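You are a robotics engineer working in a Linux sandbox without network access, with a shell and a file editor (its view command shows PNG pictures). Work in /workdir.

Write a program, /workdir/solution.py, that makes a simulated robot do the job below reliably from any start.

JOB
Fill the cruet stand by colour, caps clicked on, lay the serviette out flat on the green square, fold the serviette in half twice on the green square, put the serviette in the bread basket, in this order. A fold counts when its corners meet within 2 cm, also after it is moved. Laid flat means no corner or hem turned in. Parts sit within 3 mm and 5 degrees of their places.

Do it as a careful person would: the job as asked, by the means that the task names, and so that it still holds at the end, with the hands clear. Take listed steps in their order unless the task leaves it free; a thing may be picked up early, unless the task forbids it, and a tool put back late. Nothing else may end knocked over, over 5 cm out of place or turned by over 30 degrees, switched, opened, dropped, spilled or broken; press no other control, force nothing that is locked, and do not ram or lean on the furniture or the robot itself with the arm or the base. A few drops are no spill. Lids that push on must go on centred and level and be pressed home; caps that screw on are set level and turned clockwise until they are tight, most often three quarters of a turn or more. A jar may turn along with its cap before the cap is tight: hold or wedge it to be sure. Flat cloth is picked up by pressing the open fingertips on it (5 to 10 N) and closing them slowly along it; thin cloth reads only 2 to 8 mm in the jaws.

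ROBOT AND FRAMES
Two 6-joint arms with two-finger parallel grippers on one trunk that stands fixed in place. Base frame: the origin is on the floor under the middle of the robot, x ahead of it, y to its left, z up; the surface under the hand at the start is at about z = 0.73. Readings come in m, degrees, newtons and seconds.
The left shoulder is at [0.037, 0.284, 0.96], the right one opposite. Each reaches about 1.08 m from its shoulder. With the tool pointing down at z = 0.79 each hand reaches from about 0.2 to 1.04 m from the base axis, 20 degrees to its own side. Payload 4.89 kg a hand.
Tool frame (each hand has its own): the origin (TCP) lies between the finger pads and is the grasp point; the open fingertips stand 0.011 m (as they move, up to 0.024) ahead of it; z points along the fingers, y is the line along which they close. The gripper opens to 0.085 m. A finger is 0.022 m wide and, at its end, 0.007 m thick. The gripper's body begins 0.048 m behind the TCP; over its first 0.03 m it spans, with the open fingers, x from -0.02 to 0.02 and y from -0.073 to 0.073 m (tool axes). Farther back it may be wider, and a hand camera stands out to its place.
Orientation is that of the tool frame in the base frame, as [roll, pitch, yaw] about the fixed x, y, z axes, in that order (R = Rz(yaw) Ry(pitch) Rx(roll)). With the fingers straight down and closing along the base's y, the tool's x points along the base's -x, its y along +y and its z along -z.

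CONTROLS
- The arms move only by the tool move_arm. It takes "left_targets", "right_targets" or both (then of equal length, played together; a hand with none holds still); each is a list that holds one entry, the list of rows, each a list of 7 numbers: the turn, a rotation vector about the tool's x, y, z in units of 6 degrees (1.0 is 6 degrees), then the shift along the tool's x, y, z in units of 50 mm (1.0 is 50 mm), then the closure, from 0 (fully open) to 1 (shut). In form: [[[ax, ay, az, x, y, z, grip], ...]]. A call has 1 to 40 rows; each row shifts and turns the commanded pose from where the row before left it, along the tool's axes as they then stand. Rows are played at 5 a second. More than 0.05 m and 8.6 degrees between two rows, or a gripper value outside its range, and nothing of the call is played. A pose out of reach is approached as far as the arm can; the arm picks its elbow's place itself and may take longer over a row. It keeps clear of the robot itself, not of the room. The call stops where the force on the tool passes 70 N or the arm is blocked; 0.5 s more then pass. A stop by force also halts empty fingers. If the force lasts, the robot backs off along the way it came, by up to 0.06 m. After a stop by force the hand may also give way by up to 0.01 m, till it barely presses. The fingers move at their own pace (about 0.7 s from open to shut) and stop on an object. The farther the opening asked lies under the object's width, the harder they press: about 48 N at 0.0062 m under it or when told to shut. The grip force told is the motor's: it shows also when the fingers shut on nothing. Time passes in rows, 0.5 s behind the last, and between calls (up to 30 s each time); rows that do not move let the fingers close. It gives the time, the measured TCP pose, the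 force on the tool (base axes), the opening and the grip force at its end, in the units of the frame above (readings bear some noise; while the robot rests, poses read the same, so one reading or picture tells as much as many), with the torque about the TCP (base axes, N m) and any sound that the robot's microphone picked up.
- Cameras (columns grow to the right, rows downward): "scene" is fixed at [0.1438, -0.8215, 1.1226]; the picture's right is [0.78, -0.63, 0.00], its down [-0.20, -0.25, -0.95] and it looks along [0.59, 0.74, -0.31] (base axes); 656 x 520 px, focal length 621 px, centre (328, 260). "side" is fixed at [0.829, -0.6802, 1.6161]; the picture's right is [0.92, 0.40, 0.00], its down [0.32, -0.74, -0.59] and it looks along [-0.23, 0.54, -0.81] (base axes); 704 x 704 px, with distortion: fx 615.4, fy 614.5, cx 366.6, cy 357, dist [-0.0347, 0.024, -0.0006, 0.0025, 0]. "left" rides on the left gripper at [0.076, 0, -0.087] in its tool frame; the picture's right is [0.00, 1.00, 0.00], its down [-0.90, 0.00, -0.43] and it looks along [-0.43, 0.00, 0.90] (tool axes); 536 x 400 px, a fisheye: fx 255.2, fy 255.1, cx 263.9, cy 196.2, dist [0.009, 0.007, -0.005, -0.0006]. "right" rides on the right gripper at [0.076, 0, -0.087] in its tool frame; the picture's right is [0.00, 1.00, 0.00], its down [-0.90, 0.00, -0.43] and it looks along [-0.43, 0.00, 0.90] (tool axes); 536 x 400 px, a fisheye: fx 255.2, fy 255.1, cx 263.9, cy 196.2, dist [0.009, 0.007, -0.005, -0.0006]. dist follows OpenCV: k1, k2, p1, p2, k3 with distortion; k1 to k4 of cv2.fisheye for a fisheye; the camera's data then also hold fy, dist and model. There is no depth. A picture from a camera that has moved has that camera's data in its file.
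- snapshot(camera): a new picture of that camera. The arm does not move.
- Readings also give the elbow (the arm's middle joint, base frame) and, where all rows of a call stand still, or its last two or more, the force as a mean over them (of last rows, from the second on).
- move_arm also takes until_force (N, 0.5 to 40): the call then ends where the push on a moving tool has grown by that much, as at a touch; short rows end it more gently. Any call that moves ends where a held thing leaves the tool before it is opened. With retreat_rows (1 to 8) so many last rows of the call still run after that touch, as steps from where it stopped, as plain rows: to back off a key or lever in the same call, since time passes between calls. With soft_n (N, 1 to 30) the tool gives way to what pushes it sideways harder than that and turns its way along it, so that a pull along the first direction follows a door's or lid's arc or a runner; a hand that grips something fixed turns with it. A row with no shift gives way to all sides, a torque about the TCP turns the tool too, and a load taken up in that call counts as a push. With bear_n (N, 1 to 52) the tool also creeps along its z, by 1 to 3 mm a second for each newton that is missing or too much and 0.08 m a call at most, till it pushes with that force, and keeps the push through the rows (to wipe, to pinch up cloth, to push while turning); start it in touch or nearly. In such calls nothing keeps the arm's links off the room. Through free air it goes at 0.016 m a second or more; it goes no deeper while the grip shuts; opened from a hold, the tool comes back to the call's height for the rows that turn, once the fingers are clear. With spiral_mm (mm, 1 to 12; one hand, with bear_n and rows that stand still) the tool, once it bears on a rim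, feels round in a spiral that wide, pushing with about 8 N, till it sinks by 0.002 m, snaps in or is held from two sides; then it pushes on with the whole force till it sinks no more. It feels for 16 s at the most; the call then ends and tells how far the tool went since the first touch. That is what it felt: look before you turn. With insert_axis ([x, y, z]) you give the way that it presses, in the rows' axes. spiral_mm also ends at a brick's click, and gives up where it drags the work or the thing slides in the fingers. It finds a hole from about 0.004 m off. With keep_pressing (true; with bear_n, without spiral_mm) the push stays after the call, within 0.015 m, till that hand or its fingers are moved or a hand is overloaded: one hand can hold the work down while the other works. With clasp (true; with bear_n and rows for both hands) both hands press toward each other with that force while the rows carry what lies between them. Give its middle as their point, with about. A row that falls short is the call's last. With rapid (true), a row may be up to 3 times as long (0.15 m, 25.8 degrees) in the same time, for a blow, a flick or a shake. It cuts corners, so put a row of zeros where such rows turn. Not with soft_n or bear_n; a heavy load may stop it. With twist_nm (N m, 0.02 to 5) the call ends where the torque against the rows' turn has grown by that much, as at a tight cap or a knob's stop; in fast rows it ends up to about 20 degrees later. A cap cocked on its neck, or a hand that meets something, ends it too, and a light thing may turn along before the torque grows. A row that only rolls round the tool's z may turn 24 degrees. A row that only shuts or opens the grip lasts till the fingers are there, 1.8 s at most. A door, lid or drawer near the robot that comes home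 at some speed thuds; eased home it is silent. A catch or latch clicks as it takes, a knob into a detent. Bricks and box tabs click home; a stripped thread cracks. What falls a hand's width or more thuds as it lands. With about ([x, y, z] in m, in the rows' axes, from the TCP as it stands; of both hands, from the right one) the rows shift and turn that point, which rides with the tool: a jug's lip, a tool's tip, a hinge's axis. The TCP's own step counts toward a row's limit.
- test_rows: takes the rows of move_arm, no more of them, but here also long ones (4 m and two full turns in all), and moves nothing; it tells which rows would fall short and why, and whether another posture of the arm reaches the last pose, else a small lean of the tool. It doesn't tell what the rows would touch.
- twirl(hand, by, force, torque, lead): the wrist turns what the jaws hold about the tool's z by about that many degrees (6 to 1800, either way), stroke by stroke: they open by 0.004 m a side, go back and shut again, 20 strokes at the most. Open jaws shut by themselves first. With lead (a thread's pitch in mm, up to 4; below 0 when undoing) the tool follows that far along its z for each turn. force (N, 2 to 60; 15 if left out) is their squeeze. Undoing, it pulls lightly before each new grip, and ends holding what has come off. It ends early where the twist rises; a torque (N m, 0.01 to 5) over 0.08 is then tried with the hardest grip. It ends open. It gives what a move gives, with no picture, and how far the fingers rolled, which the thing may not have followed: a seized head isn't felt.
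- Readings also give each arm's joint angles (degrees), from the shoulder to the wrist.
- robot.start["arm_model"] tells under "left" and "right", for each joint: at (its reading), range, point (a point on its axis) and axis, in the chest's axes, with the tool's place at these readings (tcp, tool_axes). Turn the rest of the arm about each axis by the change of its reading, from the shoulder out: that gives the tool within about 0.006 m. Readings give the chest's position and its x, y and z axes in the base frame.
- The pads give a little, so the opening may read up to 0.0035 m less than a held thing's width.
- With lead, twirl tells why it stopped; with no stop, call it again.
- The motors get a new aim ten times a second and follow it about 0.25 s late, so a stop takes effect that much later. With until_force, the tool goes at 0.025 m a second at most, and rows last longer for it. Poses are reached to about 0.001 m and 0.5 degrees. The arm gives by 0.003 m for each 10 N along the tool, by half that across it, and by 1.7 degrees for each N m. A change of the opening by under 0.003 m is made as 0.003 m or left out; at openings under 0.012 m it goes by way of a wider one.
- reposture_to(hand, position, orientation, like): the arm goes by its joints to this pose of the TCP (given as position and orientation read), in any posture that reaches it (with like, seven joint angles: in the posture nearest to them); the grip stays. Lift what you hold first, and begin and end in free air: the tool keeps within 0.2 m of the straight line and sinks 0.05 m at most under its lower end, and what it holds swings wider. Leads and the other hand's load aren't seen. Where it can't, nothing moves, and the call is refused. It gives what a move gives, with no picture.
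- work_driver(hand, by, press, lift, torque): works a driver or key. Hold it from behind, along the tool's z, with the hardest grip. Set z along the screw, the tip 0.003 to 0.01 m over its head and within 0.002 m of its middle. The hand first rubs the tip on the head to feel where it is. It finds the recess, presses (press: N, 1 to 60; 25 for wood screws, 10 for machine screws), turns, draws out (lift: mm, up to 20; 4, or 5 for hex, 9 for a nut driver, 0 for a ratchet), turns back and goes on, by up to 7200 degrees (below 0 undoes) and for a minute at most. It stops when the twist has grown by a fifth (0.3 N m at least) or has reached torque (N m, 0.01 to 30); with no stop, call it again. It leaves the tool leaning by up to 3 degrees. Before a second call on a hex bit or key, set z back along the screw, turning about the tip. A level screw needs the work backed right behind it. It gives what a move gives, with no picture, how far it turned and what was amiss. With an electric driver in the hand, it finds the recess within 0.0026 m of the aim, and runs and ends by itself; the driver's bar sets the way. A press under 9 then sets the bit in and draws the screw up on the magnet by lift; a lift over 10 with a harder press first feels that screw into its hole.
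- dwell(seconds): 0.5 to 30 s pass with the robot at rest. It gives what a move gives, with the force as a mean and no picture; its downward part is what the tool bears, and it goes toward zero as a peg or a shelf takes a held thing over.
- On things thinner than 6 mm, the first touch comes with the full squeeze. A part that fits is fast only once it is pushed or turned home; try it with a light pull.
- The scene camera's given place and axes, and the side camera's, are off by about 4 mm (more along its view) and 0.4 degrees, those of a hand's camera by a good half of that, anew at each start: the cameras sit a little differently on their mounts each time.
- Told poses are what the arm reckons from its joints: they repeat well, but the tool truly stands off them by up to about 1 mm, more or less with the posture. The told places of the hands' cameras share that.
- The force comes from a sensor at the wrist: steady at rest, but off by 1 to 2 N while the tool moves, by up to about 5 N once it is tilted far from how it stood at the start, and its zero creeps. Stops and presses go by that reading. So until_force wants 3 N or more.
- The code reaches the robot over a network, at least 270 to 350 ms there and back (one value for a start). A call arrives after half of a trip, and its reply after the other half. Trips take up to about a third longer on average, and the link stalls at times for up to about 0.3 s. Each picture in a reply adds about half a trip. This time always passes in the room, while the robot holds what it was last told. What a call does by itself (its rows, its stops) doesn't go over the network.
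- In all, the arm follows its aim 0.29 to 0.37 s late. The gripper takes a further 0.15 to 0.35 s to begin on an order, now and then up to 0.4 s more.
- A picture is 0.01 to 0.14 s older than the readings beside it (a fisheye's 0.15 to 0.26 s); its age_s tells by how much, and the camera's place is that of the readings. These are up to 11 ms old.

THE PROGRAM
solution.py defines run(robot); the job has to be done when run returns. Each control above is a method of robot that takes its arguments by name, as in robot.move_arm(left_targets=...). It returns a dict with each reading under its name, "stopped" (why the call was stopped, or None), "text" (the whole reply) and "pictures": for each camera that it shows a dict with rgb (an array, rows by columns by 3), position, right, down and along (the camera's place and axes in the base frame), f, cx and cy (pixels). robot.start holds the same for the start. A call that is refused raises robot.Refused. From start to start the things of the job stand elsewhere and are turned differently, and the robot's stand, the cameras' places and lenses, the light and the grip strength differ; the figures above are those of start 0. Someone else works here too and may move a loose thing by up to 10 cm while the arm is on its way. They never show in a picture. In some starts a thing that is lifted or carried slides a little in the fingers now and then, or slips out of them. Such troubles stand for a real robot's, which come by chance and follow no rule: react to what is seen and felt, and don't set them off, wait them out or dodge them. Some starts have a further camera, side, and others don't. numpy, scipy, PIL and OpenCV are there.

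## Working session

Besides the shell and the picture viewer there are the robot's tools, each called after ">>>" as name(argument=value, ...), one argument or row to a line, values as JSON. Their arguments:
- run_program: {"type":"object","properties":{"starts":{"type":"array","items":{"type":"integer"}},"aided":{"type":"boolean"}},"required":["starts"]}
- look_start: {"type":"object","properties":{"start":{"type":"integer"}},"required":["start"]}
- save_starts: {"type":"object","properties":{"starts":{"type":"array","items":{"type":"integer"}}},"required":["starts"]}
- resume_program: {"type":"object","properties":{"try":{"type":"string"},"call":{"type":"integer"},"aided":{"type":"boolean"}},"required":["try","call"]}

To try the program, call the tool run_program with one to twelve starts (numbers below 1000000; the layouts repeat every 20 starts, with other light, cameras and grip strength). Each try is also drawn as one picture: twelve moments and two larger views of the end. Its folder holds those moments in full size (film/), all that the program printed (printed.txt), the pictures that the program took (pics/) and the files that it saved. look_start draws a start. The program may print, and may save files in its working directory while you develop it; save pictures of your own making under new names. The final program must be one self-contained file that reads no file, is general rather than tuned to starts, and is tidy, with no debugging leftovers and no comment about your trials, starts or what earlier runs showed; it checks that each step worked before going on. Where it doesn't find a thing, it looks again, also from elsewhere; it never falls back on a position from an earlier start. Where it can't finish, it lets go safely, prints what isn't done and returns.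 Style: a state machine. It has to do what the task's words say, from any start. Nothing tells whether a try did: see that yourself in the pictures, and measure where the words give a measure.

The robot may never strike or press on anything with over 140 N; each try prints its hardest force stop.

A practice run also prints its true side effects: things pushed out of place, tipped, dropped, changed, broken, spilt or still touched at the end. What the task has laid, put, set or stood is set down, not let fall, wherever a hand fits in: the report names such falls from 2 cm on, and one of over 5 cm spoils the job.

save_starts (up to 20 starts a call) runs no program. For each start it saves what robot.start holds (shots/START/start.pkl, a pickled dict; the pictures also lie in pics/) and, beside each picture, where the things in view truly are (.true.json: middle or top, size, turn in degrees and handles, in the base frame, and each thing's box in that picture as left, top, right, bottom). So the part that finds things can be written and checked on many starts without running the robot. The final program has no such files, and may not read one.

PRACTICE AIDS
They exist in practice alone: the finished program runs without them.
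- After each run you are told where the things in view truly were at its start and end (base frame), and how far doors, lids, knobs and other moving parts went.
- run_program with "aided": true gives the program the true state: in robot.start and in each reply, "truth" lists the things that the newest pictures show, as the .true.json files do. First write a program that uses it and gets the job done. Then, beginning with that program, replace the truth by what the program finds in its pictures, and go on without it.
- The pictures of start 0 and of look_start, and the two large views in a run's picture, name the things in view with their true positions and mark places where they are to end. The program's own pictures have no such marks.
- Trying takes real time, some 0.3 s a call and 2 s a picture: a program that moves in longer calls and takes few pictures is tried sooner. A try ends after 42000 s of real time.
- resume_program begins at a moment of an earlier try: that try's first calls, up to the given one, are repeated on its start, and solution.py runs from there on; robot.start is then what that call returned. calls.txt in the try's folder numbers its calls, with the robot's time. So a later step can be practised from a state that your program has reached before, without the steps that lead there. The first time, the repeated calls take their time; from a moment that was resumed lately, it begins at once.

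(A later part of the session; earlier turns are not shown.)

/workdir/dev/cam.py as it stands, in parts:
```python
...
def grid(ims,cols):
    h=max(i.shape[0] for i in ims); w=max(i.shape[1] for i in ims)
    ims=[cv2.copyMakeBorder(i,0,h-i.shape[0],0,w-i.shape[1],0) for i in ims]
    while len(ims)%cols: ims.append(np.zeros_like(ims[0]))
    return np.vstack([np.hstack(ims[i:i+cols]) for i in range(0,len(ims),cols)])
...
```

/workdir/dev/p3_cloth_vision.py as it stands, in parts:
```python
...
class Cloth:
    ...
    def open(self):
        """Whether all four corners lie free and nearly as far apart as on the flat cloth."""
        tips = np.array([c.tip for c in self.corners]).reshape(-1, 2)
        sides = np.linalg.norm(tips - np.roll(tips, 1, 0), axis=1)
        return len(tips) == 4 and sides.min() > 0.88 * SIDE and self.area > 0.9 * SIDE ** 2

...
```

>>> run_program(
  starts=[147,148,150,152,154,155,157,159,140,144,153,156],
  aided=true,
)

```text
start 147: the program ran to its end; ended at 300 s after 131 calls; force stops 0; side effects: none; picture: runs/031_start147/film.png
truly, at the start (base frame, m): cruet stand middle [0.699, -0.435, 0.742], turned -90.0 degrees; oil cruet middle [0.58, -0.533, 0.78], turned -82.0 degrees; vinegar cruet middle [0.6, -0.296, 0.78], turned -90.0 degrees; salt cruet middle [0.596, -0.36, 0.757], turned 22.0 degrees; pepper cruet middle [0.549, -0.432, 0.757], turned -109.0 degrees; oil cap middle [0.514, -0.29, 0.739], turned -108.0 degrees; vinegar cap middle [0.532, -0.374, 0.739], turned -35.0 degrees; salt cap middle [0.502, -0.526, 0.739], turned 5.0 degrees; pepper cap middle [0.532, -0.212, 0.739], turned -137.0 degrees; serviette middle [0.677, -0.117, 0.745], its own corners [[0.668, -0.062,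 0.73], [0.601, -0.103, 0.731], [0.68, -0.248, 0.731], [0.766, -0.118, 0.731]], 33% lying open; green square top [0.7, 0.25, 0.73], turned -90.0 degrees; basket top [0.853, -0.42, 0.734], turned -90.0 degrees
truly, at the end (base frame, m): cruet stand middle [0.7, -0.435, 0.742], turned -90.0 degrees; oil cruet middle [0.7, -0.342, 0.788], turned -82.0 degrees; vinegar cruet middle [0.7, -0.408, 0.788], turned -90.0 degrees; salt cruet middle [0.701, -0.471, 0.765], turned 23.0 degrees; pepper cruet middle [0.702, -0.531, 0.765], turned -109.0 degrees; oil cap middle [0.7, -0.342, 0.838], turned -158.0 degrees; vinegar cap middle [0.7, -0.408, 0.838], turned -98.0 degrees; salt cap middle [0.701, -0.471, 0.793], turned -43.0 degrees; pepper cap middle [0.702, -0.531, 0.793], turned -137.0 degrees; serviette middle [0.677, -0.117, 0.745], its own corners [[0.668, -0.062, 0.73], [0.601, -0.103, 0.731], [0.68, -0.248, 0.731], [0.766, -0.118, 0.731]], 33% lying open; green square top [0.7, 0.25, 0.73], turned -90.0 degrees; basket top [0.853, -0.42, 0.734], turned -90.0 degrees; bread basket middle [0.853, -0.42, 0.75], turned -90.0 degrees
Sk........ ok 300 1273

start 148: the program ran to its end; ended at 326 s after 139 calls; force stops 1, the hardest at 70 N; side effects: none; picture: runs/031_start148/film.png
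truly, at the start (base frame, m): cruet stand middle [0.601, -0.344, 0.742], turned -89.0 degrees; oil cruet middle [0.52, -0.473, 0.78], turned -5.0 degrees; vinegar cruet middle [0.447, -0.131, 0.78], turned -106.0 degrees; salt cruet middle [0.507, -0.304, 0.757], turned -130.0 degrees; pepper cruet middle [0.511, -0.383, 0.757], turned -70.0 degrees; oil cap middle [0.446, -0.275, 0.739], turned -153.0 degrees; vinegar cap middle [0.455, -0.394, 0.739], turned 27.0 degrees; salt cap middle [0.45, -0.468, 0.739], turned 65.0 degrees; pepper cap middle [0.462, -0.213, 0.739], turned 8.0 degrees; serviette middle [0.583, -0.019, 0.747], its own corners [[0.57, 0.045, 0.731], [0.509, -0.019, 0.731], [0.59, -0.156, 0.731], [0.668, 0.002, 0.731]], 30% lying open; green square top [0.6, 0.3, 0.73], turned -90.0 degrees; basket top [0.753, -0.37, 0.734], turned -90.0 degrees; bread basket middle [0.753, -0.37, 0.75], turned -90.0 degrees
truly, at the end (base frame, m): cruet stand middle [0.603, -0.345, 0.742], turned -89.0 degrees; oil cruet middle [0.602, -0.251, 0.788], turned -3.0 degrees; vinegar cruet middle [0.603, -0.318, 0.788], turned -101.0 degrees; salt cruet middle [0.605, -0.38, 0.765], turned -149.0 degrees; pepper cruet middle [0.606, -0.441, 0.765], turned -68.0 degrees; oil cap middle [0.602, -0.251, 0.838], turned 144.0 degrees; vinegar cap middle [0.603, -0.318, 0.838], turned 29.0 degrees; salt cap middle [0.605, -0.38, 0.793], turned 67.0 degrees; pepper cap middle [0.606, -0.441, 0.793], turned -51.0 degrees; serviette middle [0.583, -0.019, 0.747], its own corners [[0.57, 0.045, 0.731], [0.509, -0.019, 0.731], [0.59, -0.156, 0.731], [0.668, 0.002, 0.731]], 30% lying open; green square top [0.6, 0.3, 0.73], turned -90.0 degrees; basket top [0.753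, -0.37, 0.734], turned -90.0 degrees; bread basket middle [0.753, -0.37, 0.75], turned -90.0 degrees
Sk.....k.... ok 326 1425

start 150: the program ran to its end; ended at 698 s after 280 calls; force stops 0; side effects: none; picture: runs/031_start150/film.png
truly, at the start (base frame, m): cruet stand middle [0.702, -0.417, 0.742], turned -90.0 degrees; oil cruet middle [0.612, -0.517, 0.78], turned 85.0 degrees; vinegar cruet middle [0.557, -0.21, 0.78], turned -101.0 degrees; salt cruet middle [0.605, -0.306, 0.757], turned -139.0 degrees; pepper cruet middle [0.634, -0.41, 0.757], turned -93.0 degrees; oil cap middle [0.575, -0.392, 0.739], turned 124.0 degrees; vinegar cap middle [0.567, -0.454, 0.739], turned -59.0 degrees; salt cap middle [0.493, -0.504, 0.739], turned -33.0 degrees; pepper cap middle [0.518, -0.327, 0.739], turned -32.0 degrees; serviette middle [0.666, -0.072, 0.746], its own corners [[0.638, 0.02, 0.731], [0.585, -0.064, 0.733], [0.69, -0.204, 0.731], [0.784, -0.048, 0.731]], 35% lying open; green square top [0.7, 0.25, 0.73], turned -90.0 degrees; basket top [0.852, -0.431, 0.734], turned -90.0 degrees; bread basket middle [0.852, -0.431, 0.75], turned -90.0 degrees
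truly, at the end (base frame, m): cruet stand middle [0.703, -0.417, 0.742], turned -90.0 degrees; oil cruet middle [0.703, -0.324, 0.788], turned 85.0 degrees; vinegar cruet middle [0.703, -0.389, 0.788], turned -100.0 degrees; salt cruet middle [0.704, -0.453, 0.765], turned -129.0 degrees; pepper cruet middle [0.704, -0.512, 0.765], turned -172.0 degrees; oil cap middle [0.569, -0.321, 0.739], turned -19.0 degrees; vinegar cap middle [0.567, -0.454, 0.739], turned -59.0 degrees; salt cap middle [0.493, -0.504, 0.739], turned -33.0 degrees; pepper cap middle [0.515, -0.328, 0.739], turned -30.0 degrees; serviette middle [0.666, -0.072, 0.746], its own corners [[0.638, 0.02, 0.731], [0.585, -0.064, 0.733], [0.69, -0.204, 0.731], [0.784, -0.048, 0.731]], 35% lying open; green square top [0.7, 0.25, 0.73], turned -90.0 degrees; basket top [0.852, -0.431, 0.734], turned -90.0 degrees; bread basket middle [0.852, -0.431, 0.75], turned -90.0 degrees
Sk.....<Sk.^<Sk.^<Sk.^<Sk.^<Sk.^<Sk FAIL Stuck("the oil cap won't go into its place") 697 2752

start 152: the program ran to its end; ended at 382 s after 138 calls; force stops 1, the hardest at 70 N; side effects: none; picture: runs/031_start152/film.png
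truly, at the start (base frame, m): cruet stand middle [0.698, -0.404, 0.742], turned -91.0 degrees; oil cruet middle [0.611, -0.53, 0.78], turned -73.0 degrees; vinegar cruet middle [0.556, -0.257, 0.78], turned -108.0 degrees; salt cruet middle [0.607, -0.38, 0.757], turned -18.0 degrees; pepper cruet middle [0.576, -0.465, 0.757], turned -86.0 degrees; oil cap middle [0.531, -0.342, 0.739], turned -106.0 degrees; vinegar cap middle [0.509, -0.39, 0.739], turned 174.0 degrees; salt cap middle [0.517, -0.501, 0.739], turned 99.0 degrees; pepper cap middle [0.474, -0.28, 0.739], turned 61.0 degrees; serviette middle [0.613, -0.109, 0.746], its own corners [[0.624, -0.046, 0.731], [0.549, -0.091, 0.731], [0.608, -0.241, 0.731], [0.721, -0.068, 0.731]], 37% lying open; green square top [0.7, 0.25, 0.73], turned -90.0 degrees; basket top [0.853, -0.42, 0.734], turned -90.0 degrees; bread basket middle [0.853, -0.42, 0.75], turned -90.0 degrees
truly, at the end (base frame, m): cruet stand middle [0.699, -0.404, 0.742], turned -91.0 degrees; oil cruet middle [0.702, -0.311, 0.788], turned -77.0 degrees; vinegar cruet middle [0.701, -0.377, 0.788], turned 131.0 degrees; salt cruet middle [0.699, -0.44, 0.765], turned 8.0 degrees; pepper cruet middle [0.698, -0.501, 0.765], turned -87.0 degrees; oil cap middle [0.702, -0.311, 0.838], turned -77.0 degrees; vinegar cap middle [0.701, -0.377, 0.838], turned 172.0 degrees; salt cap middle [0.699, -0.44, 0.793], turned 107.0 degrees; pepper cap middle [0.474, -0.28, 0.739], turned 61.0 degrees; serviette middle [0.613, -0.109, 0.746], its own corners [[0.624, -0.046, 0.731], [0.549, -0.091, 0.731], [0.608, -0.241, 0.731], [0.721, -0.068, 0.731]], 37% lying open; green square top [0.7, 0.25, 0.73], turned -90.0 degrees; basket top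 [0.853, -0.42, 0.734], turned -90.0 degrees; bread basket middle [0.853, -0.42, 0.75], turned -90.0 degrees; folded t-shirt middle [1.1, -0.43, 0.74], turned 89.0 degrees; folded t-shirt middle [1.11, -0.426, 0.761], turned 91.0 degrees
Sk...k..... FAIL Stuck('the pepper cap is not to be seen standing on the table') 382 1583

start 154: the program ran to its end; ended at 328 s after 140 calls; force stops 0; side effects: none; picture: runs/031_start154/film.png
truly, at the start (base frame, m): cruet stand middle [0.653, -0.423, 0.742], turned -90.0 degrees; oil cruet middle [0.521, -0.503, 0.78], turned -91.0 degrees; vinegar cruet middle [0.487, -0.199, 0.78], turned -60.0 degrees; salt cruet middle [0.528, -0.315, 0.757], turned -115.0 degrees; pepper cruet middle [0.577, -0.467, 0.757], turned -79.0 degrees; oil cap middle [0.516, -0.38, 0.739], turned 155.0 degrees; vinegar cap middle [0.58, -0.385, 0.739], turned -94.0 degrees; salt cap middle [0.459, -0.564, 0.739], turned 161.0 degrees; pepper cap middle [0.464, -0.33, 0.739], turned -164.0 degrees; serviette middle [0.581, -0.085, 0.747], its own corners [[0.581, -0.032, 0.731], [0.512, -0.067, 0.732], [0.584, -0.213, 0.731], [0.647, -0.037, 0.732]], 30% lying open; green square top [0.65, 0.25, 0.73], turned -90.0 degrees; basket top [0.803, -0.42, 0.734], turned -90.0 degrees; bread basket middle [0.803, -0.42, 0.75], turned -90.0 degrees
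truly, at the end (base frame, m): cruet stand middle [0.654, -0.423, 0.742], turned -90.0 degrees; oil cruet middle [0.654, -0.33, 0.788], turned -81.0 degrees; vinegar cruet middle [0.655, -0.396, 0.788], turned -41.0 degrees; salt cruet middle [0.655, -0.459, 0.765], turned -115.0 degrees; pepper cruet middle [0.655, -0.519, 0.765], turned -140.0 degrees; oil cap middle [0.654, -0.33, 0.838], turned 155.0 degrees; vinegar cap middle [0.655, -0.396, 0.838], turned 175.0 degrees; salt cap middle [0.655, -0.459, 0.793], turned 148.0 degrees; pepper cap middle [0.655, -0.519, 0.793], turned -163.0 degrees; serviette middle [0.581, -0.085, 0.747], its own corners [[0.581, -0.032, 0.731], [0.512, -0.067, 0.732], [0.584, -0.213, 0.731], [0.647, -0.037, 0.732]], 30% lying open; green square top [0.65, 0.25, 0.73], turned -90.0 degrees; basket top [0.803, -0.42, 0.734], turned -90.0 degrees; bread basket middle [0.803, -0.42, 0.75], turned -90.0 degrees
Sk.......k.. ok 327 1418

start 155: the program ran to its end; ended at 340 s after 150 calls; force stops 0; side effects: none; picture: runs/031_start155/film.png
truly, at the start (base frame, m): cruet stand middle [0.586, -0.369, 0.742], turned -87.0 degrees; oil cruet middle [0.487, -0.492, 0.78], turned 126.0 degrees; vinegar cruet middle [0.45, -0.142, 0.78], turned -70.0 degrees; salt cruet middle [0.456, -0.23, 0.757], turned 137.0 degrees; pepper cruet middle [0.509, -0.335, 0.757], turned 178.0 degrees; oil cap middle [0.408, -0.33, 0.739], turned -71.0 degrees; vinegar cap middle [0.426, -0.386, 0.739], turned 92.0 degrees; salt cap middle [0.496, -0.399, 0.739], turned 72.0 degrees; pepper cap middle [0.381, -0.181, 0.739], turned 85.0 degrees; serviette middle [0.549, -0.018, 0.745], its own corners [[0.542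, 0.053, 0.731], [0.479, -0.005, 0.734], [0.559, -0.149, 0.731], [0.64, 0.02, 0.733]], 33% lying open; green square top [0.6, 0.3, 0.73], turned -90.0 degrees; basket top [0.748, -0.366, 0.734], turned -93.0 degrees; bread basket middle [0.748, -0.366, 0.75], turned -93.0 degrees
truly, at the end (base frame, m): cruet stand middle [0.587, -0.369, 0.742], turned -87.0 degrees; oil cruet middle [0.583, -0.276, 0.788], turned 129.0 degrees; vinegar cruet middle [0.586, -0.341, 0.788], turned -65.0 degrees; salt cruet middle [0.589, -0.404, 0.765], turned 107.0 degrees; pepper cruet middle [0.592, -0.465, 0.765], turned 110.0 degrees; oil cap middle [0.583, -0.276, 0.838], turned -68.0 degrees; vinegar cap middle [0.586, -0.341, 0.838], turned 95.0 degrees; salt cap middle [0.589, -0.404, 0.793], turned 82.0 degrees; pepper cap middle [0.592, -0.465, 0.793], turned 87.0 degrees; serviette middle [0.549, -0.018, 0.745], its own corners [[0.542, 0.053, 0.731], [0.479, -0.005, 0.734], [0.559, -0.149, 0.731], [0.64, 0.02, 0.733]], 33% lying open; green square top [0.6, 0.3, 0.73], turned -90.0 degrees; basket top [0.748, -0.366, 0.734], turned -93.0 degrees; bread basket middle [0.748, -0.366, 0.75], turned -93.0 degrees
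Sk...<Sk...... ok 340 1404

start 157: the program ran to its end; ended at 387 s after 152 calls; force stops 0; side effects: none; picture: runs/031_start157/film.png
truly, at the start (base frame, m): cruet stand middle [0.591, -0.423, 0.742], turned -88.0 degrees; oil cruet middle [0.494, -0.539, 0.78], turned -158.0 degrees; vinegar cruet middle [0.49, -0.323, 0.78], turned -92.0 degrees; salt cruet middle [0.483, -0.39, 0.757], turned -142.0 degrees; pepper cruet middle [0.439, -0.473, 0.757], turned -143.0 degrees; oil cap middle [0.402, -0.355, 0.739], turned 81.0 degrees; vinegar cap middle [0.415, -0.417, 0.739], turned 94.0 degrees; salt cap middle [0.392, -0.557, 0.739], turned -101.0 degrees; pepper cap middle [0.418, -0.261, 0.739], turned 41.0 degrees; serviette middle [0.564, -0.082, 0.747], its own corners [[0.57, -0.034, 0.731], [0.493, -0.083, 0.731], [0.534, -0.233, 0.731], [0.647, -0.042, 0.73]], 34% lying open; green square top [0.6, 0.25, 0.73], turned -90.0 degrees; basket top [0.753, -0.42, 0.734], turned -90.0 degrees; bread basket middle [0.753, -0.42, 0.75], turned -90.0 degrees
truly, at the end (base frame, m): cruet stand middle [0.593, -0.423, 0.742], turned -88.0 degrees; oil cruet middle [0.59, -0.33, 0.788], turned -155.0 degrees; vinegar cruet middle [0.592, -0.396, 0.788], turned -51.0 degrees; salt cruet middle [0.595, -0.459, 0.765], turned -100.0 degrees; pepper cruet middle [0.597, -0.519, 0.765], turned -142.0 degrees; oil cap middle [0.59, -0.33, 0.838], turned 33.0 degrees; vinegar cap middle [0.592, -0.396, 0.838], turned 35.0 degrees; salt cap middle [0.595, -0.459, 0.793], turned -99.0 degrees; pepper cap middle [0.597, -0.519, 0.793], turned 43.0 degrees; serviette middle [0.564, -0.082, 0.747], its own corners [[0.57, -0.034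, 0.731], [0.493, -0.083, 0.731], [0.534, -0.233, 0.731], [0.647, -0.042, 0.73]], 34% lying open; green square top [0.6, 0.25, 0.73], turned -90.0 degrees; basket top [0.753, -0.42, 0.734], turned -90.0 degrees; bread basket middle [0.753, -0.42, 0.75], turned -90.0 degrees
Sk..<Sk....... ok 386 1656

start 159: the program ran to its end; ended at 333 s after 131 calls; force stops 0; side effects: none; picture: runs/031_start159/film.png
truly, at the start (base frame, m): cruet stand middle [0.59, -0.438, 0.742], turned -88.0 degrees; oil cruet middle [0.504, -0.514, 0.78], turned -101.0 degrees; vinegar cruet middle [0.42, -0.265, 0.78], turned -98.0 degrees; salt cruet middle [0.516, -0.305, 0.757], turned -80.0 degrees; pepper cruet middle [0.468, -0.364, 0.757], turned -113.0 degrees; oil cap middle [0.411, -0.344, 0.739], turned -10.0 degrees; vinegar cap middle [0.408, -0.469, 0.739], turned 120.0 degrees; salt cap middle [0.47, -0.426, 0.739], turned 176.0 degrees; pepper cap middle [0.446, -0.163, 0.739], turned 156.0 degrees; serviette middle [0.59, -0.09, 0.746], its own corners [[0.593, -0.019, 0.732], [0.531, -0.066, 0.736], [0.6, -0.223, 0.731], [0.662, -0.062, 0.731]], 32% lying open; green square top [0.6, 0.25, 0.73], turned -90.0 degrees; basket top [0.744, -0.415, 0.734], turned -90.0 degrees; bread basket middle [0.744, -0.415, 0.75], turned -90.0 degrees
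truly, at the end (base frame, m): cruet stand middle [0.591, -0.439, 0.742], turned -88.0 degrees; oil cruet middle [0.589, -0.345, 0.788], turned -98.0 degrees; vinegar cruet middle [0.591, -0.411, 0.788], turned -97.0 degrees; salt cruet middle [0.593, -0.475, 0.765], turned -108.0 degrees; pepper cruet middle [0.595, -0.535, 0.765], turned -94.0 degrees; oil cap middle [0.589, -0.345, 0.838], turned -35.0 degrees; vinegar cap middle [0.591, -0.411, 0.838], turned 121.0 degrees; salt cap middle [0.593, -0.475, 0.793], turned 173.0 degrees; pepper cap middle [0.595, -0.535, 0.793], turned 158.0 degrees; serviette middle [0.59, -0.09, 0.746], its own corners [[0.593, -0.019, 0.732], [0.531, -0.066, 0.736], [0.6, -0.223, 0.731], [0.662, -0.062, 0.731]], 32% lying open; green square top [0.6, 0.25, 0.73], turned -90.0 degrees; basket top [0.744, -0.415, 0.734], turned -90.0 degrees; bread basket middle [0.744, -0.415, 0.75], turned -90.0 degrees
Sk........ ok 332 1465

start 140: the program ran to its end; ended at 287 s after 131 calls; force stops 0; side effects: none; picture: runs/031_start140/film.png
truly, at the start (base frame, m): cruet stand middle [0.687, -0.315, 0.742], turned -85.0 degrees; oil cruet middle [0.572, -0.446, 0.78], turned 171.0 degrees; vinegar cruet middle [0.581, -0.212, 0.78], turned -50.0 degrees; salt cruet middle [0.6, -0.296, 0.757], turned -78.0 degrees; pepper cruet middle [0.602, -0.362, 0.757], turned -83.0 degrees; oil cap middle [0.52, -0.246, 0.739], turned -112.0 degrees; vinegar cap middle [0.54, -0.332, 0.739], turned -131.0 degrees; salt cap middle [0.514, -0.39, 0.739], turned 83.0 degrees; pepper cap middle [0.551, -0.1, 0.739], turned 47.0 degrees; serviette middle [0.697, 0.045, 0.748], its own corners [[0.68, 0.114,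 0.731], [0.627, 0.055, 0.731], [0.745, -0.075, 0.731], [0.783, 0.071, 0.731]], 28% lying open; green square top [0.7, 0.35, 0.73], turned -90.0 degrees; basket top [0.853, -0.32, 0.734], turned -90.0 degrees; bread basket middle [0.853, -0.32, 0.75], turned -90.0 degrees
truly, at the end (base frame, m): cruet stand middle [0.688, -0.315, 0.742], turned -85.0 degrees; oil cruet middle [0.681, -0.222, 0.788], turned 167.0 degrees; vinegar cruet middle [0.686, -0.288, 0.788], turned -55.0 degrees; salt cruet middle [0.692, -0.351, 0.765], turned -113.0 degrees; pepper cruet middle [0.698, -0.41, 0.765], turned -92.0 degrees; oil cap middle [0.681, -0.222, 0.838], turned 154.0 degrees; vinegar cap middle [0.686, -0.288, 0.838], turned 154.0 degrees; salt cap middle [0.692, -0.351, 0.793], turned 79.0 degrees; pepper cap middle [0.698, -0.41, 0.793], turned 39.0 degrees; serviette middle [0.697, 0.045, 0.748], its own corners [[0.68, 0.114, 0.731], [0.627, 0.055, 0.731], [0.745, -0.075, 0.731], [0.783, 0.071, 0.731]], 28% lying open; green square top [0.7, 0.35, 0.73], turned -90.0 degrees; basket top [0.853, -0.32, 0.734], turned -90.0 degrees; bread basket middle [0.853, -0.32, 0.75], turned -90.0 degrees
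Sk........ ok 286 1230

start 144: the program ran to its end; ended at 382 s after 158 calls; force stops 0; side effects: none; picture: runs/031_start144/film.png
truly, at the start (base frame, m): cruet stand middle [0.59, -0.396, 0.742], turned 84.0 degrees; oil cruet middle [0.478, -0.477, 0.78], turned -74.0 degrees; vinegar cruet middle [0.465, -0.205, 0.78], turned -88.0 degrees; salt cruet middle [0.505, -0.348, 0.757], turned -90.0 degrees; pepper cruet middle [0.461, -0.405, 0.757], turned -81.0 degrees; oil cap middle [0.492, -0.282, 0.739], turned -63.0 degrees; vinegar cap middle [0.416, -0.305, 0.739], turned 122.0 degrees; salt cap middle [0.414, -0.464, 0.739], turned -101.0 degrees; pepper cap middle [0.448, -0.147, 0.739], turned 120.0 degrees; serviette middle [0.513, -0.049, 0.746], its own corners [[0.515, 0.013, 0.73], [0.445, -0.024, 0.731], [0.518, -0.181, 0.731], [0.615, -0.102, 0.731]], 30% lying open; green square top [0.6, 0.3, 0.73], turned -90.0 degrees; basket top [0.753, -0.37, 0.734], turned -90.0 degrees; bread basket middle [0.753, -0.37, 0.75], turned -90.0 degrees
truly, at the end (base frame, m): cruet stand middle [0.62, -0.406, 0.742], turned 73.0 degrees; oil cruet middle [0.594, -0.495, 0.788], turned -81.0 degrees; vinegar cruet middle [0.613, -0.432, 0.788], turned -49.0 degrees; salt cruet middle [0.632, -0.372, 0.765], turned -86.0 degrees; pepper cruet middle [0.649, -0.314, 0.765], turned -53.0 degrees; oil cap middle [0.594, -0.495, 0.838], turned -124.0 degrees; vinegar cap middle [0.613, -0.432, 0.838], turned 131.0 degrees; salt cap middle [0.632, -0.372, 0.793], turned -93.0 degrees; pepper cap middle [0.649, -0.314, 0.793], turned 131.0 degrees; serviette middle [0.513, -0.049, 0.746], its own corners [[0.515, 0.013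, 0.73], [0.445, -0.024, 0.731], [0.518, -0.181, 0.731], [0.615, -0.102, 0.731]], 30% lying open; green square top [0.6, 0.3, 0.73], turned -90.0 degrees; basket top [0.781, -0.381, 0.734], turned -96.0 degrees; bread basket middle [0.781, -0.381, 0.75], turned -96.0 degrees
Sk..<Sk....... ok 382 1629

start 153: the program ran to its end; ended at 302 s after 131 calls; force stops 0; side effects: none; picture: runs/031_start153/film.png
truly, at the start (base frame, m): cruet stand middle [0.695, -0.385, 0.742], turned -89.0 degrees; oil cruet middle [0.604, -0.479, 0.78], turned 44.0 degrees; vinegar cruet middle [0.528, -0.258, 0.78], turned 100.0 degrees; salt cruet middle [0.599, -0.286, 0.757], turned -91.0 degrees; pepper cruet middle [0.603, -0.396, 0.757], turned -20.0 degrees; oil cap middle [0.535, -0.315, 0.739], turned -97.0 degrees; vinegar cap middle [0.54, -0.371, 0.739], turned -33.0 degrees; salt cap middle [0.535, -0.507, 0.739], turned -108.0 degrees; pepper cap middle [0.539, -0.146, 0.739], turned 163.0 degrees; serviette middle [0.657, -0.065, 0.747], its own corners [[0.675, 0.005, 0.731], [0.586, -0.029, 0.731], [0.654, -0.189, 0.731], [0.753, -0.064, 0.731]], 31% lying open; green square top [0.7, 0.3, 0.73], turned -90.0 degrees; basket top [0.852, -0.261, 0.734], turned -91.0 degrees; bread basket middle [0.852, -0.261, 0.75], turned -91.0 degrees
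truly, at the end (base frame, m): cruet stand middle [0.697, -0.385, 0.742], turned -89.0 degrees; oil cruet middle [0.696, -0.292, 0.788], turned 46.0 degrees; vinegar cruet middle [0.697, -0.358, 0.788], turned 101.0 degrees; salt cruet middle [0.698, -0.421, 0.765], turned -121.0 degrees; pepper cruet middle [0.699, -0.48, 0.765], turned -19.0 degrees; oil cap middle [0.696, -0.292, 0.838], turned 95.0 degrees; vinegar cap middle [0.697, -0.358, 0.838], turned -62.0 degrees; salt cap middle [0.698, -0.421, 0.793], turned 173.0 degrees; pepper cap middle [0.699, -0.48, 0.793], turned -166.0 degrees; serviette middle [0.657, -0.065, 0.747], its own corners [[0.675, 0.005, 0.731], [0.586, -0.029, 0.731], [0.654, -0.189, 0.731], [0.753, -0.064, 0.731]], 31% lying open; green square top [0.7, 0.3, 0.73], turned -90.0 degrees; basket top [0.852, -0.261, 0.734], turned -91.0 degrees; bread basket middle [0.852, -0.261, 0.75], turned -91.0 degrees
Sk........ ok 302 1309

start 156: the program ran to its end; ended at 283 s after 129 calls; force stops 0; side effects: none; picture: runs/031_start156/film.png
truly, at the start (base frame, m): cruet stand middle [0.57, -0.478, 0.742], turned -90.0 degrees; oil cruet middle [0.493, -0.563, 0.78], turned -84.0 degrees; vinegar cruet middle [0.469, -0.367, 0.78], turned -82.0 degrees; salt cruet middle [0.483, -0.443, 0.757], turned -125.0 degrees; pepper cruet middle [0.495, -0.5, 0.757], turned -90.0 degrees; oil cap middle [0.417, -0.423, 0.739], turned 116.0 degrees; vinegar cap middle [0.424, -0.519, 0.739], turned 0.0 degrees; salt cap middle [0.41, -0.621, 0.739], turned -110.0 degrees; pepper cap middle [0.419, -0.293, 0.739], turned -129.0 degrees; serviette middle [0.564, -0.155, 0.746], its own corners [[0.568, -0.09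, 0.731], [0.493, -0.134, 0.731], [0.558, -0.286, 0.731], [0.648, -0.158, 0.731]], 31% lying open; green square top [0.6, 0.2, 0.73], turned -90.0 degrees; basket top [0.738, -0.437, 0.734], turned -96.0 degrees; bread basket middle [0.738, -0.437, 0.75], turned -96.0 degrees
truly, at the end (base frame, m): cruet stand middle [0.571, -0.478, 0.742], turned -90.0 degrees; oil cruet middle [0.571, -0.386, 0.788], turned -82.0 degrees; vinegar cruet middle [0.572, -0.451, 0.788], turned -82.0 degrees; salt cruet middle [0.572, -0.514, 0.765], turned -155.0 degrees; pepper cruet middle [0.573, -0.574, 0.765], turned -88.0 degrees; oil cap middle [0.571, -0.386, 0.838], turned 9.0 degrees; vinegar cap middle [0.572, -0.451, 0.838], turned -60.0 degrees; salt cap middle [0.572, -0.514, 0.793], turned -102.0 degrees; pepper cap middle [0.573, -0.574, 0.793], turned -126.0 degrees; serviette middle [0.564, -0.155, 0.746], its own corners [[0.568, -0.09, 0.731], [0.493, -0.134, 0.731], [0.558, -0.286, 0.731], [0.648, -0.158, 0.731]], 31% lying open; green square top [0.6, 0.2, 0.73], turned -90.0 degrees; basket top [0.738, -0.437, 0.734], turned -96.0 degrees; bread basket middle [0.738, -0.437, 0.75], turned -96.0 degrees
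Sk........ ok 282 1226
```

```bash
cd /workdir; for s in 148 152; do echo == $s; grep -n -B6 -A6 "passe\|over 70\|70 N" runs/031_start$s/log.txt | cut -c1-260 | head -40; done; echo == 150; grep -n -A42 "STATE pick_part pepper cruet" runs/031_start150/log.txt | cut -c1-240 | head -60
```

```text
== 148
6-#5 t39 c9.8 snapshot {'camera': 'left'} 
7-#6 t51 c14.3 mv   L[0.6688, 0.3021, 0.964] F[-0.3, 0.2, -0.4] w0.0851
8-#7 t54 c14.3 snapshot {'camera': 'left'} 
9-#8 t67 c18.7 mv   L[0.6041, 0.2375, 1.0747] F[-0.1, -0.6, -0.7] w0.0851
10-#9 t70 c18.7 snapshot {'camera': 'left'} 
11-#10 t83 c23.1 mv   L[0.479, 0.6198, 1.0604] F[0.3, -1.1, -0.5] w0.04
12:#11 t102 c28.4 mv  stopped in row 20 (right hand): the force on the tool passed its limit at 70 N (the readings are from after the stop); the commanded pose is now the measured one R[0.3669, 0.251, 0.7537] F[-0.5, -0.4, 1.0] w0.0 stops so far: 1, the hardes
13:#12 t110 c30.0 mv   R[0.3671, 0.2499, 0.7956] F[-0.2, 0.0, -0.2] w0.0 stops so far: 1, the hardest at 70 N
14-STATE find_stand  call 12
15-DO find_stand call 12
16:#13 t128 c34.8 mv   R[0.6144, -0.3188, 0.9948] F[-0.4, 0.3, 0.0] w0.0851 stops so far: 1, the hardest at 70 N
17-#14 t131 c34.8 snapshot {'camera': 'right'} 
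18-  D stand 1.0
19:#15 t151 c40.1 mv   R[0.5982, -0.282, 0.8946] F[-0.4, -0.3, 0.5] w0.0851 stops so far: 1, the hardest at 70 N
20-#16 t155 c40.1 snapshot {'camera': 'right'} 
21:#17 t169 c44.6 mv   R[0.6621, -0.347, 0.8943] F[-1.1, 0.2, -0.2] w0.0851 stops so far: 1, the hardest at 70 N
22-#18 t172 c44.6 snapshot {'camera': 'right'} 
23:#19 t185 c49.0 mv   R[0.5977, -0.4109, 0.8952] F[0.1, 0.0, 0.1] w0.0851 stops so far: 1, the hardest at 70 N
24-#20 t188 c49.0 snapshot {'camera': 'right'} 
25-  D sightings 16
26-STATE take_stock  call 20
27-DO take_stock call 20
28:#21 t203 c54.0 mv   R[0.5558, -0.3445, 0.9636] F[-0.1, -0.5, -0.6] w0.0851 stops so far: 1, the hardest at 70 N
29-#22 t205 c54.0 snapshot {'camera': 'right'} 
30:#23 t214 c56.9 mv   R[0.556, -0.2036, 0.9646] F[-0.2, -0.7, 0.0] w0.0851 stops so far: 1, the hardest at 70 N
31-#24 t217 c56.9 snapshot {'camera': 'right'} 
32:#25 t224 c59.7 mv   R[0.5563, -0.0646, 0.964] F[-0.5, -1.0, -0.1] w0.0851 stops so far: 1, the hardest at 70 N
33-#26 t227 c59.7 snapshot {'camera': 'right'} 
34-  D oil cruet 698 0.77 3 1.7
35-  D vinegar cruet 249 0.98 3 0.2
36-  D salt cruet 180 0.78 3 1.0
37-  D pepper cruet 686 0.87 3 0.5
38-  D oil cap 926 1.0 3 0.4
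39-  D vinegar cap 175 1.0 3 0.7
40-  D salt cap 117 0.91 2 0.8
41-  D pepper cap 655 0.96 3 0.5
42-STATE pick_part None call 26
43-DO pick call 26
44:#27 t263 c70.0 mv   R[0.5192, -0.475, 0.8656] F[-0.7, -0.2, 0.5] w0.0552 stops so far: 1, the hardest at 70 N
45-#28 t266 c70.0 snapshot {'camera': 'right'} 
== 152
8-#7 t45 c12.2 snapshot {'camera': 'left'} 
9-#8 t58 c16.6 mv   L[0.7639, 0.2461, 0.9637] F[0.3, 0.6, -0.1] w0.0852
10-#9 t61 c16.6 snapshot {'camera': 'left'} 
11-#10 t72 c21.0 mv   L[0.6992, 0.181, 1.0749] F[-0.2, 0.5, -0.7] w0.0852
12-#11 t76 c21.0 snapshot {'camera': 'left'} 
13-#12 t93 c25.7 mv   L[0.4788, 0.62, 1.0602] F[0.3, -0.4, 0.1] w0.0408
14:#13 t111 c30.6 mv  stopped in row 19 (right hand): the force on the tool passed its limit at 70 N (the readings are from after the stop); the commanded pose is now the measured one R[0.467, 0.2002, 0.754] F[-0.1, -0.2, 1.4] w0.0 stops so far: 1, the hardest
15:#14 t119 c32.2 mv   R[0.4687, 0.1998, 0.7957] F[0.5, 0.4, -0.1] w0.0 stops so far: 1, the hardest at 70 N
16-STATE find_stand  call 14
17-DO find_stand call 14
18:#15 t136 c36.9 mv   R[0.7168, -0.3695, 0.9949] F[0.0, -0.1, 0.5] w0.0852 stops so far: 1, the hardest at 70 N
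19-#16 t140 c36.9 snapshot {'camera': 'right'} 
20-  D stand 0.95
21:#17 t161 c42.8 mv   R[0.6967, -0.3413, 0.8943] F[0.3, 0.0, 0.8] w0.0852 stops so far: 1, the hardest at 70 N
22-#18 t165 c42.8 snapshot {'camera': 'right'} 
23:#19 t178 c47.2 mv   R[0.7608, -0.4049, 0.8949] F[0.3, -0.2, 0.3] w0.0852 stops so far: 1, the hardest at 70 N
24-#20 t180 c47.2 snapshot {'camera': 'right'} 
25:#21 t193 c51.6 mv   R[0.6969, -0.4693, 0.8939] F[0.4, 0.2, 0.6] w0.0852 stops so far: 1, the hardest at 70 N
26-#22 t196 c51.6 snapshot {'camera': 'right'} 
27-  D sightings 16
28-STATE take_stock  call 22
29-DO take_stock call 22
30:#23 t211 c56.6 mv   R[0.653, -0.4047, 0.9646] F[0.1, -0.4, 0.1] w0.0852 stops so far: 1, the hardest at 70 N
31-#24 t213 c56.6 snapshot {'camera': 'right'} 
32:#25 t221 c59.5 mv   R[0.6529, -0.2648, 0.9642] F[0.5, -0.5, 0.0] w0.0852 stops so far: 1, the hardest at 70 N
33-#26 t224 c59.5 snapshot {'camera': 'right'} 
34:#27 t231 c62.3 mv   R[0.6525, -0.1249, 0.9637] F[0.0, -0.2, 0.1] w0.0852 stops so far: 1, the hardest at 70 N
35-#28 t234 c62.3 snapshot {'camera': 'right'} 
36-  D oil cruet 600 0.76 2 1.3
37-  D vinegar cruet 242 0.92 3 0.6
38-  D salt cruet 173 0.9 3 0.7
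39-  D pepper cruet 692 0.85 3 0.4
40-  D oil cap 861 0.99 3 0.4
41-  D vinegar cap 92 1.0 3 0.4
42-  D salt cap 105 0.9 2 0.9
43-  D pepper cap 656 0.6 1 None
44-  D pepper cap 656 0.4 0 None
45:#29 t261 c70.3 mv   R[0.6736, -0.5051, 0.9655] F[0.1, 0.2, 0.0] w0.0852 stops so far: 1, the hardest at 70 N
46-#30 t264 c70.3 snapshot {'camera': 'right'} 
47-  D oil cruet 690 0.95 3 0.6
== 150
113:STATE pick_part pepper cruet call 69
114-DO pick call 69
115-#70 t641 c167.1 mv   R[0.576, -0.392, 0.7832] F[0.2, -0.5, 0.3] w0.042
116-#71 t644 c167.1 snapshot {'camera': 'right'} 
117-  D pre oil cap -50 [0.6 0.5]
118-#72 t650 c169.7 mv {'until_force': 8}  R[0.5759, -0.3921, 0.7582] F[0.3, -0.4, 0.0] w0.042
119-#73 t655 c171.5 mv   R[0.5767, -0.3923, 0.7573] F[0.2, -0.8, 0.0] w0.0256
120-STATE place_part oil cap call 73
121-  D carry [12, 12, 12, 47, 47, 84, 120, 120, 120]
122-#74 t664 c174.0 mv  stopped in row 8 (right hand): the held thing left the tool; the commanded pose is now the measured one R[0.6342, -0.3649, 0.8382] F[0.4, -0.7, -0.6] w0.0
123-STATE put_back  call 74
124-DO put_back call 74
125-#75 t669 c175.8 mv   R[0.6343, -0.3649, 0.8384] F[0.3, -0.7, -0.8] w0.0424
126-#76 t674 c177.3 mv   R[0.6339, -0.3648, 0.8731] F[0.4, -0.4, -0.5] w0.0424
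127-STATE find_stand  call 76
128-DO find_stand call 76
129-#77 t688 c181.0 mv   R[0.7673, -0.4172, 0.994] F[0.7, -0.3, -0.2] w0.0852
130-#78 t690 c181.0 snapshot {'camera': 'right'} 
131-  D stand 0.98
132-#79 t710 c187.2 mv   R[0.7015, -0.3533, 0.895] F[0.4, -1.0, 0.5] w0.0852
133-#80 t713 c187.2 snapshot {'camera': 'right'} 
134-#81 t722 c191.7 mv   R[0.767, -0.418, 0.894] F[0.5, 0.1, 0.0] w0.0852
135-#82 t725 c191.7 snapshot {'camera': 'right'} 
136-#83 t736 c196.3 mv   R[0.7015, -0.4832, 0.8944] F[0.9, -0.5, -0.1] w0.0852
137-#84 t739 c196.3 snapshot {'camera': 'right'} 
138-  D sightings 16
139-STATE take_stock  call 84
140-DO take_stock call 84
141-#85 t758 c201.7 mv   R[0.6573, -0.4161, 0.9645] F[0.9, -0.7, -0.3] w0.0852
142-#86 t762 c201.7 snapshot {'camera': 'right'} 
143-#87 t773 c204.6 mv   R[0.6578, -0.2762, 0.9646] F[1.1, -0.5, 0.0] w0.0852
144-#88 t776 c204.6 snapshot {'camera': 'right'} 
145-#89 t785 c207.6 mv   R[0.6576, -0.1362, 0.9641] F[1.1, -0.5, 0.0] w0.0852
146-#90 t788 c207.6 snapshot {'camera': 'right'} 
147-  D oil cap 473 0.98 3 1.0
148-  D vinegar cap 280 1.0 3 0.7
149-  D salt cap 94 0.86 2 1.7
150-  D pepper cap 701 0.98 3 0.8
151-STATE pick_part oil cap call 90
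152-DO pick call 90
153-#91 t806 c212.5 mv   R[0.5677, -0.3249, 0.7826] F[0.1, -0.1, 0.4] w0.042
154-#92 t809 c212.5 snapshot {'camera': 'right'} 
155-  D pre oil cap -20 [ 2.3 -0.5]
```

```bash
cd /workdir; for s in 144 155 157; do echo == $s; grep -n -B7 -A8 "STATE put_back" runs/031_start$s/log.txt | cut -c1-240; done; echo == 152; grep "  D " runs/031_start152/log.txt | grep -v carry | cut -c1-100 | tr '\n' ';'
```

```text
== 144
64-#39 t364 c95.5 mv {'until_force': 8}  R[0.4644, -0.2046, 0.794] F[0.3, 1.4, -0.5] w0.0564
65-#40 t374 c97.7 mv   R[0.4644, -0.2046, 0.7943] F[0.6, 0.4, -0.6] w0.0395
66-STATE place_part vinegar cruet call 40
67-  D carry [52, 52, 30, 30, 30, 36, 36, 36, 36, 36, 36, 36]
68-#41 t394 c101.7 mv   R[0.592, -0.3683, 0.8302] F[-2.9, 3.1, -0.4] w0.0377
69-#42 t398 c101.7 snapshot {'camera': 'right'} 
70-  D hover vinegar cruet None
71:STATE put_back  call 42
72-DO put_back call 42
73-  D carry [36, 36, 36, 36, 36, 36, 36, 30, 30, 30, 52, 52]
74-#43 t414 c105.9 mv   R[0.4645, -0.2048, 0.8457] F[-0.1, 0.2, -1.3] w0.0377
75-#44 t421 c107.5 mv   R[0.4644, -0.205, 0.8246] F[-0.8, 0.6, 0.5] w0.0377
76-#45 t428 c108.9 mv {'until_force': 5} stopped in row 2 (right hand): touch R[0.4644, -0.205, 0.8246] F[-0.1, 0.6, 0.0] w0.0377
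77-#46 t436 c110.5 mv   R[0.4644, -0.205, 0.8247] F[-0.4, 0.7, 0.0] w0.0567
78-#47 t441 c112.2 mv   R[0.4646, -0.2051, 0.8958] F[-0.7, 0.7, -1.1] w0.0564
79-STATE find_stand  call 47
== 155
80-#49 t457 c118.2 snapshot {'camera': 'right'} 
81-  D pre salt cruet -90 [-0.3 -0.5]
82-#50 t467 c121.5 mv {'until_force': 8}  R[0.4563, -0.2316, 0.7758] F[-0.6, -0.8, 0.2] w0.0515
83-#51 t476 c123.8 mv   R[0.4562, -0.2317, 0.7758] F[-0.7, -0.7, 0.6] w0.0333
84-STATE place_part salt cruet call 51
85-  D carry [12, 12, 12, 12, 12, 12, 30, 45, 52, 67, 67, 67, 52, 36, 36, 36, 36, 36]
86-#52 t484 c126.0 mv  stopped in row 7 (right hand): the held thing left the tool; the commanded pose is now the measured one R[0.4467, -0.3059, 0.7978] F[-0.4, -0.4, -0.4] w0.0
87:STATE put_back  call 52
88-DO put_back call 52
89-#53 t491 c128.0 mv   R[0.4467, -0.306, 0.7978] F[-0.8, -0.4, -0.5] w0.0499
90-#54 t495 c129.4 mv   R[0.4466, -0.3057, 0.8414] F[-0.7, -0.5, -0.3] w0.0499
91-STATE find_stand  call 54
92-DO find_stand call 54
93-#55 t509 c133.6 mv   R[0.651, -0.3707, 0.9941] F[-0.6, -0.4, 0.1] w0.0851
94-#56 t512 c133.6 snapshot {'camera': 'right'} 
95-  D stand 0.96
== 157
63-#39 t384 c98.5 snapshot {'camera': 'right'} 
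64-  D pre vinegar cruet -90 [ 0.  -0.7]
65-#40 t396 c103.0 mv {'until_force': 8}  R[0.4896, -0.3225, 0.794] F[0.0, -0.3, 0.6] w0.0564
66-#41 t406 c105.5 mv   R[0.4897, -0.3225, 0.7944] F[-0.2, -0.6, 0.7] w0.0397
67-STATE place_part vinegar cruet call 41
68-  D carry [12, 52, 52, 52, 52, 36, 36, 36, 36, 36]
69-#42 t415 c107.5 mv  stopped in row 6 (right hand): the held thing left the tool; the commanded pose is now the measured one R[0.5299, -0.3727, 0.8462] F[0.4, 0.3, -0.5] w0.0192
70:STATE put_back  call 42
71-DO put_back call 42
72-#43 t423 c109.3 mv   R[0.5298, -0.3729, 0.8466] F[0.0, 0.1, -0.4] w0.0559
73-#44 t428 c111.0 mv   R[0.5299, -0.373, 0.9173] F[0.2, 0.0, -0.6] w0.0559
74-STATE find_stand  call 44
75-DO find_stand call 44
76-#45 t440 c115.0 mv   R[0.6561, -0.4222, 0.9945] F[0.0, -0.4, 0.4] w0.0832
77-#46 t443 c115.0 snapshot {'camera': 'right'} 
78-  D stand 0.92
== 152
  D stand 0.95;  D sightings 16;  D oil cruet 600 0.76 2 1.3;  D vinegar cruet 242 0.92 3 0.6;  D salt cruet 173 0.9 3 0.7;  D pepper cruet 692 0.85 3 0.4;  D oil cap 861 0.99 3 0.4;  D vinegar cap 92 1.0 3 0.4;  D salt cap 105 0.9 2 0.9;  D pepper cap 656 0.6 1 None;  D pepper cap 656 0.4 0 None;  D oil cruet 690 0.95 3 0.6;  D vinegar cruet 340 0.92 4 0.5;  D salt cruet 186 0.9 4 0.7;  D pepper cruet 823 0.86 4 0.2;  D oil cap 922 0.99 4 0.3;  D vinegar cap 221 1.0 4 0.3;  D salt cap 107 0.98 3 0.3;  D pepper cap 761 0.6 1 None;  D pepper cap 761 0.4 0 None;  D oil cruet 786 0.95 3 0.6;  D vinegar cruet 379 0.92 5 0.5;  D salt cruet 218 0.9 5 0.2;  D pepper cruet 873 0.86 4 0.2;  D oil cap 992 0.99 4 0.3;  D vinegar cap 349 1.0 4 0.3;  D salt cap 116 0.98 3 0.3;  D pepper cap 862 0.6 1 None;  D pepper cap 862 0.41 0 None;  D pepper cap 862 0.4 0 None;  D oil cruet 880 0.95 3 0.6;  D vinegar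 cruet 379 0.92 5 0.5;  D salt cruet 224 0.9 5 0.2;  D pepper cruet 981 0.86 4 0.2;  D oil cap 997 0.99 4 0.3;  D vinegar cap 349 1.0 4 0.3;  D salt cap 117 0.98 3 0.3;  D pepper cap 1057 0.6 1 None;  D pepper cap 1057 0.41 0 None;  D pepper cap 1057 0.4 0 None;  D oil cruet 1102 0.95 4 0.3;  D vinegar cruet 379 0.92 5 0.5;  D salt cruet 225 0.9 6 0.2;  D pepper cruet 1205 0.86 4 0.2;  D oil cap 1314 0.99 4 0.3;  D vinegar cap 349 1.0 4 0.3;  D salt cap 117 0.98 3 0.3;  D pepper cap 1315 0.6 1 None;  D pepper cap 1315 0.49 0 None;  D pepper cap 1315 0.43 0 None;  D pepper cap 1315 0.42 0 None;  D pepper cap 1315 0.41 0 None;  D pepper cap 1315 0.4 0 None;  D pre oil cruet -90 [-0.8 -0.2];  D hover oil cruet [ 0.1 -0.1];  D short 0.2 0.2;  D pre vinegar cruet 30 [ 0.8 -0.3];  D hover vinegar cruet [-0.2  0.1];  D short 0.5 0.5;  D pre salt cruet -120 None;  D salt cruet 163 0.81 3 0.3;  D pepper cruet 798 0.82 3 0.3;  D oil cap 870 1.0 3 0.5;  D vinegar cap 52 1.0 3 0.3;  D salt cap 86 0.89 2 1.0;  D pepper cap 786 0.54 1 None;  D salt cruet 193 0.81 4 0.3;  D pepper cruet 901 0.86 4 0.3;  D oil cap 991 1.0 4 0.4;  D vinegar cap 53 1.0 4 0.3;  D salt cap 94 0.98 3 0.9;  D pepper cap 828 0.54 1 None;  D salt cruet 223 0.82 5 0.3;  D pepper cruet 927 0.86 4 0.3;  D oil cap 1082 1.0 4 0.4;  D vinegar cap 54 1.0 4 0.3;  D salt cap 147 0.98 3 0.9;  D pepper cap 915 0.54 1 None;  D pepper cap 915 0.43 0 None;  D salt cruet 230 0.82 6 0.3;  D pepper cruet 1074 0.86 4 0.3;  D oil cap 1094 1.0 4 0.4;  D vinegar cap 54 1.0 4 0.3;  D salt cap 148 0.98 3 0.9;  D pepper cap 1147 0.54 1 None;  D pepper cap 1147 0.43 0 None;  D salt cruet 230 0.82 6 0.3;  D pepper cruet 1318 0.86 4 0.3;  D oil cap 1391 1.0 4 0.4;  D vinegar cap 54 1.0 4 0.3;  D salt cap 148 0.98 3 0.9;  D pepper cap 1421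 0.54 1 None;  D pepper cap 1421 0.44 0 None;  D pepper cap 1421 0.43 0 None;  D pepper cap 1421 0.43 0 None;  D pepper cap 1421 0.42 0 None;  D pepper cap 1421 0.41 0 None;  D pepper cap 1421 0.41 0 None;  D pepper cap 1421 0.4 0 None;  D pre salt cruet -90 [0.2 0.8];  D hover salt cruet [-0.3  0.1];  D short 0.5 0.5;  D pre pepper cruet -90 [-0.3 -0.2];  D hover pepper cruet [ 0.2 -0.1];  D short -0.1 -0.1;  D pre oil cap -120 [ 0.5 -0.7];  D hover oil cap [0.5 0.1];  D short 1.8 1.8;  D snap 0.0;  D proud -0.6 ;  D pre vinegar cap -90 [-0.3  0. ];  D hover vinegar cap [0.2 0. ];  D short 1.4 1.4;  D snap -0.1;  D proud -0.5 ;  D pre salt cap -100 [0.6 0.3];  D hover salt cap [ 0.1 -0.1];  D short 8.3 1.1;  D snap -0.5;  D proud -0.7 ;
```

```bash
cd /workdir; grep "  D " runs/031_start150/log.txt | grep -E "pre|hover|short|proud|snap" | cut -c1-100 | tr '\n' ';'; cat > dev/sh.py <<'E'
import sys,json,glob; sys.path.insert(0,'/workdir/dev'); sys.path.insert(0,'/workdir')
from cam import *
def shown(run,s):
    d=f'/workdir/runs/{run}_start{s}'; sh=json.load(open(d+'/shown.json')); pics=[f for f in sorted(glob.glob(d+'/pics/*.png')) if not f.split('/')[-1].startswith('000')]
    for e,f in zip(sh,pics): e['file']=f
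    return sh
def pic(run,s,n): return [e for e in shown(run,s) if e['n']>=n][0]
E
python3 -c "
import sys; sys.path.insert(0,'dev')
from sh import *
sel=[pic('031',150,71),pic('031',150,88),pic('031',150,92),pic('031',150,95),pic('031',144,42),pic('031',144,48),pic('031',148,5),pic('031',152,7),pic('031',157,46)]
print([e['file'][-14:] for e in sel]); print(sel[2]['truth']['oil cap'])
cv2.imwrite('/tmp/a.png',grid([cv2.imread(e['file']) for e in sel],3))
"
```

```text
  D pre oil cruet -90 [ 0.2 -0. ];  D hover oil cruet [ 0.7 -0.3];  D short -0.2 -0.2;  D pre vinegar cruet -90 [ 1.4 -0.7];  D hover vinegar cruet [ 0.1 -0.2];  D short 0.5 0.5;  D pre salt cruet -100 [ 1.4 -1.5];  D hover salt cruet [ 0.1 -0.2];  D short 0.0 0.0;  D pre pepper cruet -10 [1.1 0.3];  D hover pepper cruet [-0.3 -0.1];  D short 0.1 0.1;  D pre oil cap -50 [0.6 0.5];  D pre oil cap -20 [ 2.3 -0.5];  D hover oil cap [ 0.8 -0.6];  D short 9.3 9.3;  D proud 7.6 ;  D pre oil cap 10 [0.2 2. ];  D hover oil cap [1.1 0.1];  D short 9.1 8.8;  D proud 8.4 ;  D pre oil cap 40 [-2.3  0.9];  D hover oil cap [1.2 0.1];  D short 9.1 9.0;  D proud 7.5 ;  D pre oil cap -20 [ 1.6 -0. ];  D hover oil cap [ 1.1 -0.1];  D short 9.7 9.6;  D proud 8.2 ;  D pre oil cap 10 [-0.6  0.3];  D hover oil cap [ 0.8 -0.2];  D short 9.3 9.4;  D proud 7.7 ;['/094_right.png', '/114_right.png', '/119_right.png', '/123_right.png', '/056_right.png', '/065_right.png', 's/006_left.png', 's/009_left.png', '/061_right.png']
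{'centre': [0.568, -0.325, 0.739], 'yaw': -16.0, 'tilt': 180, 'foot_top_z': [0.73, 0.748]}
```

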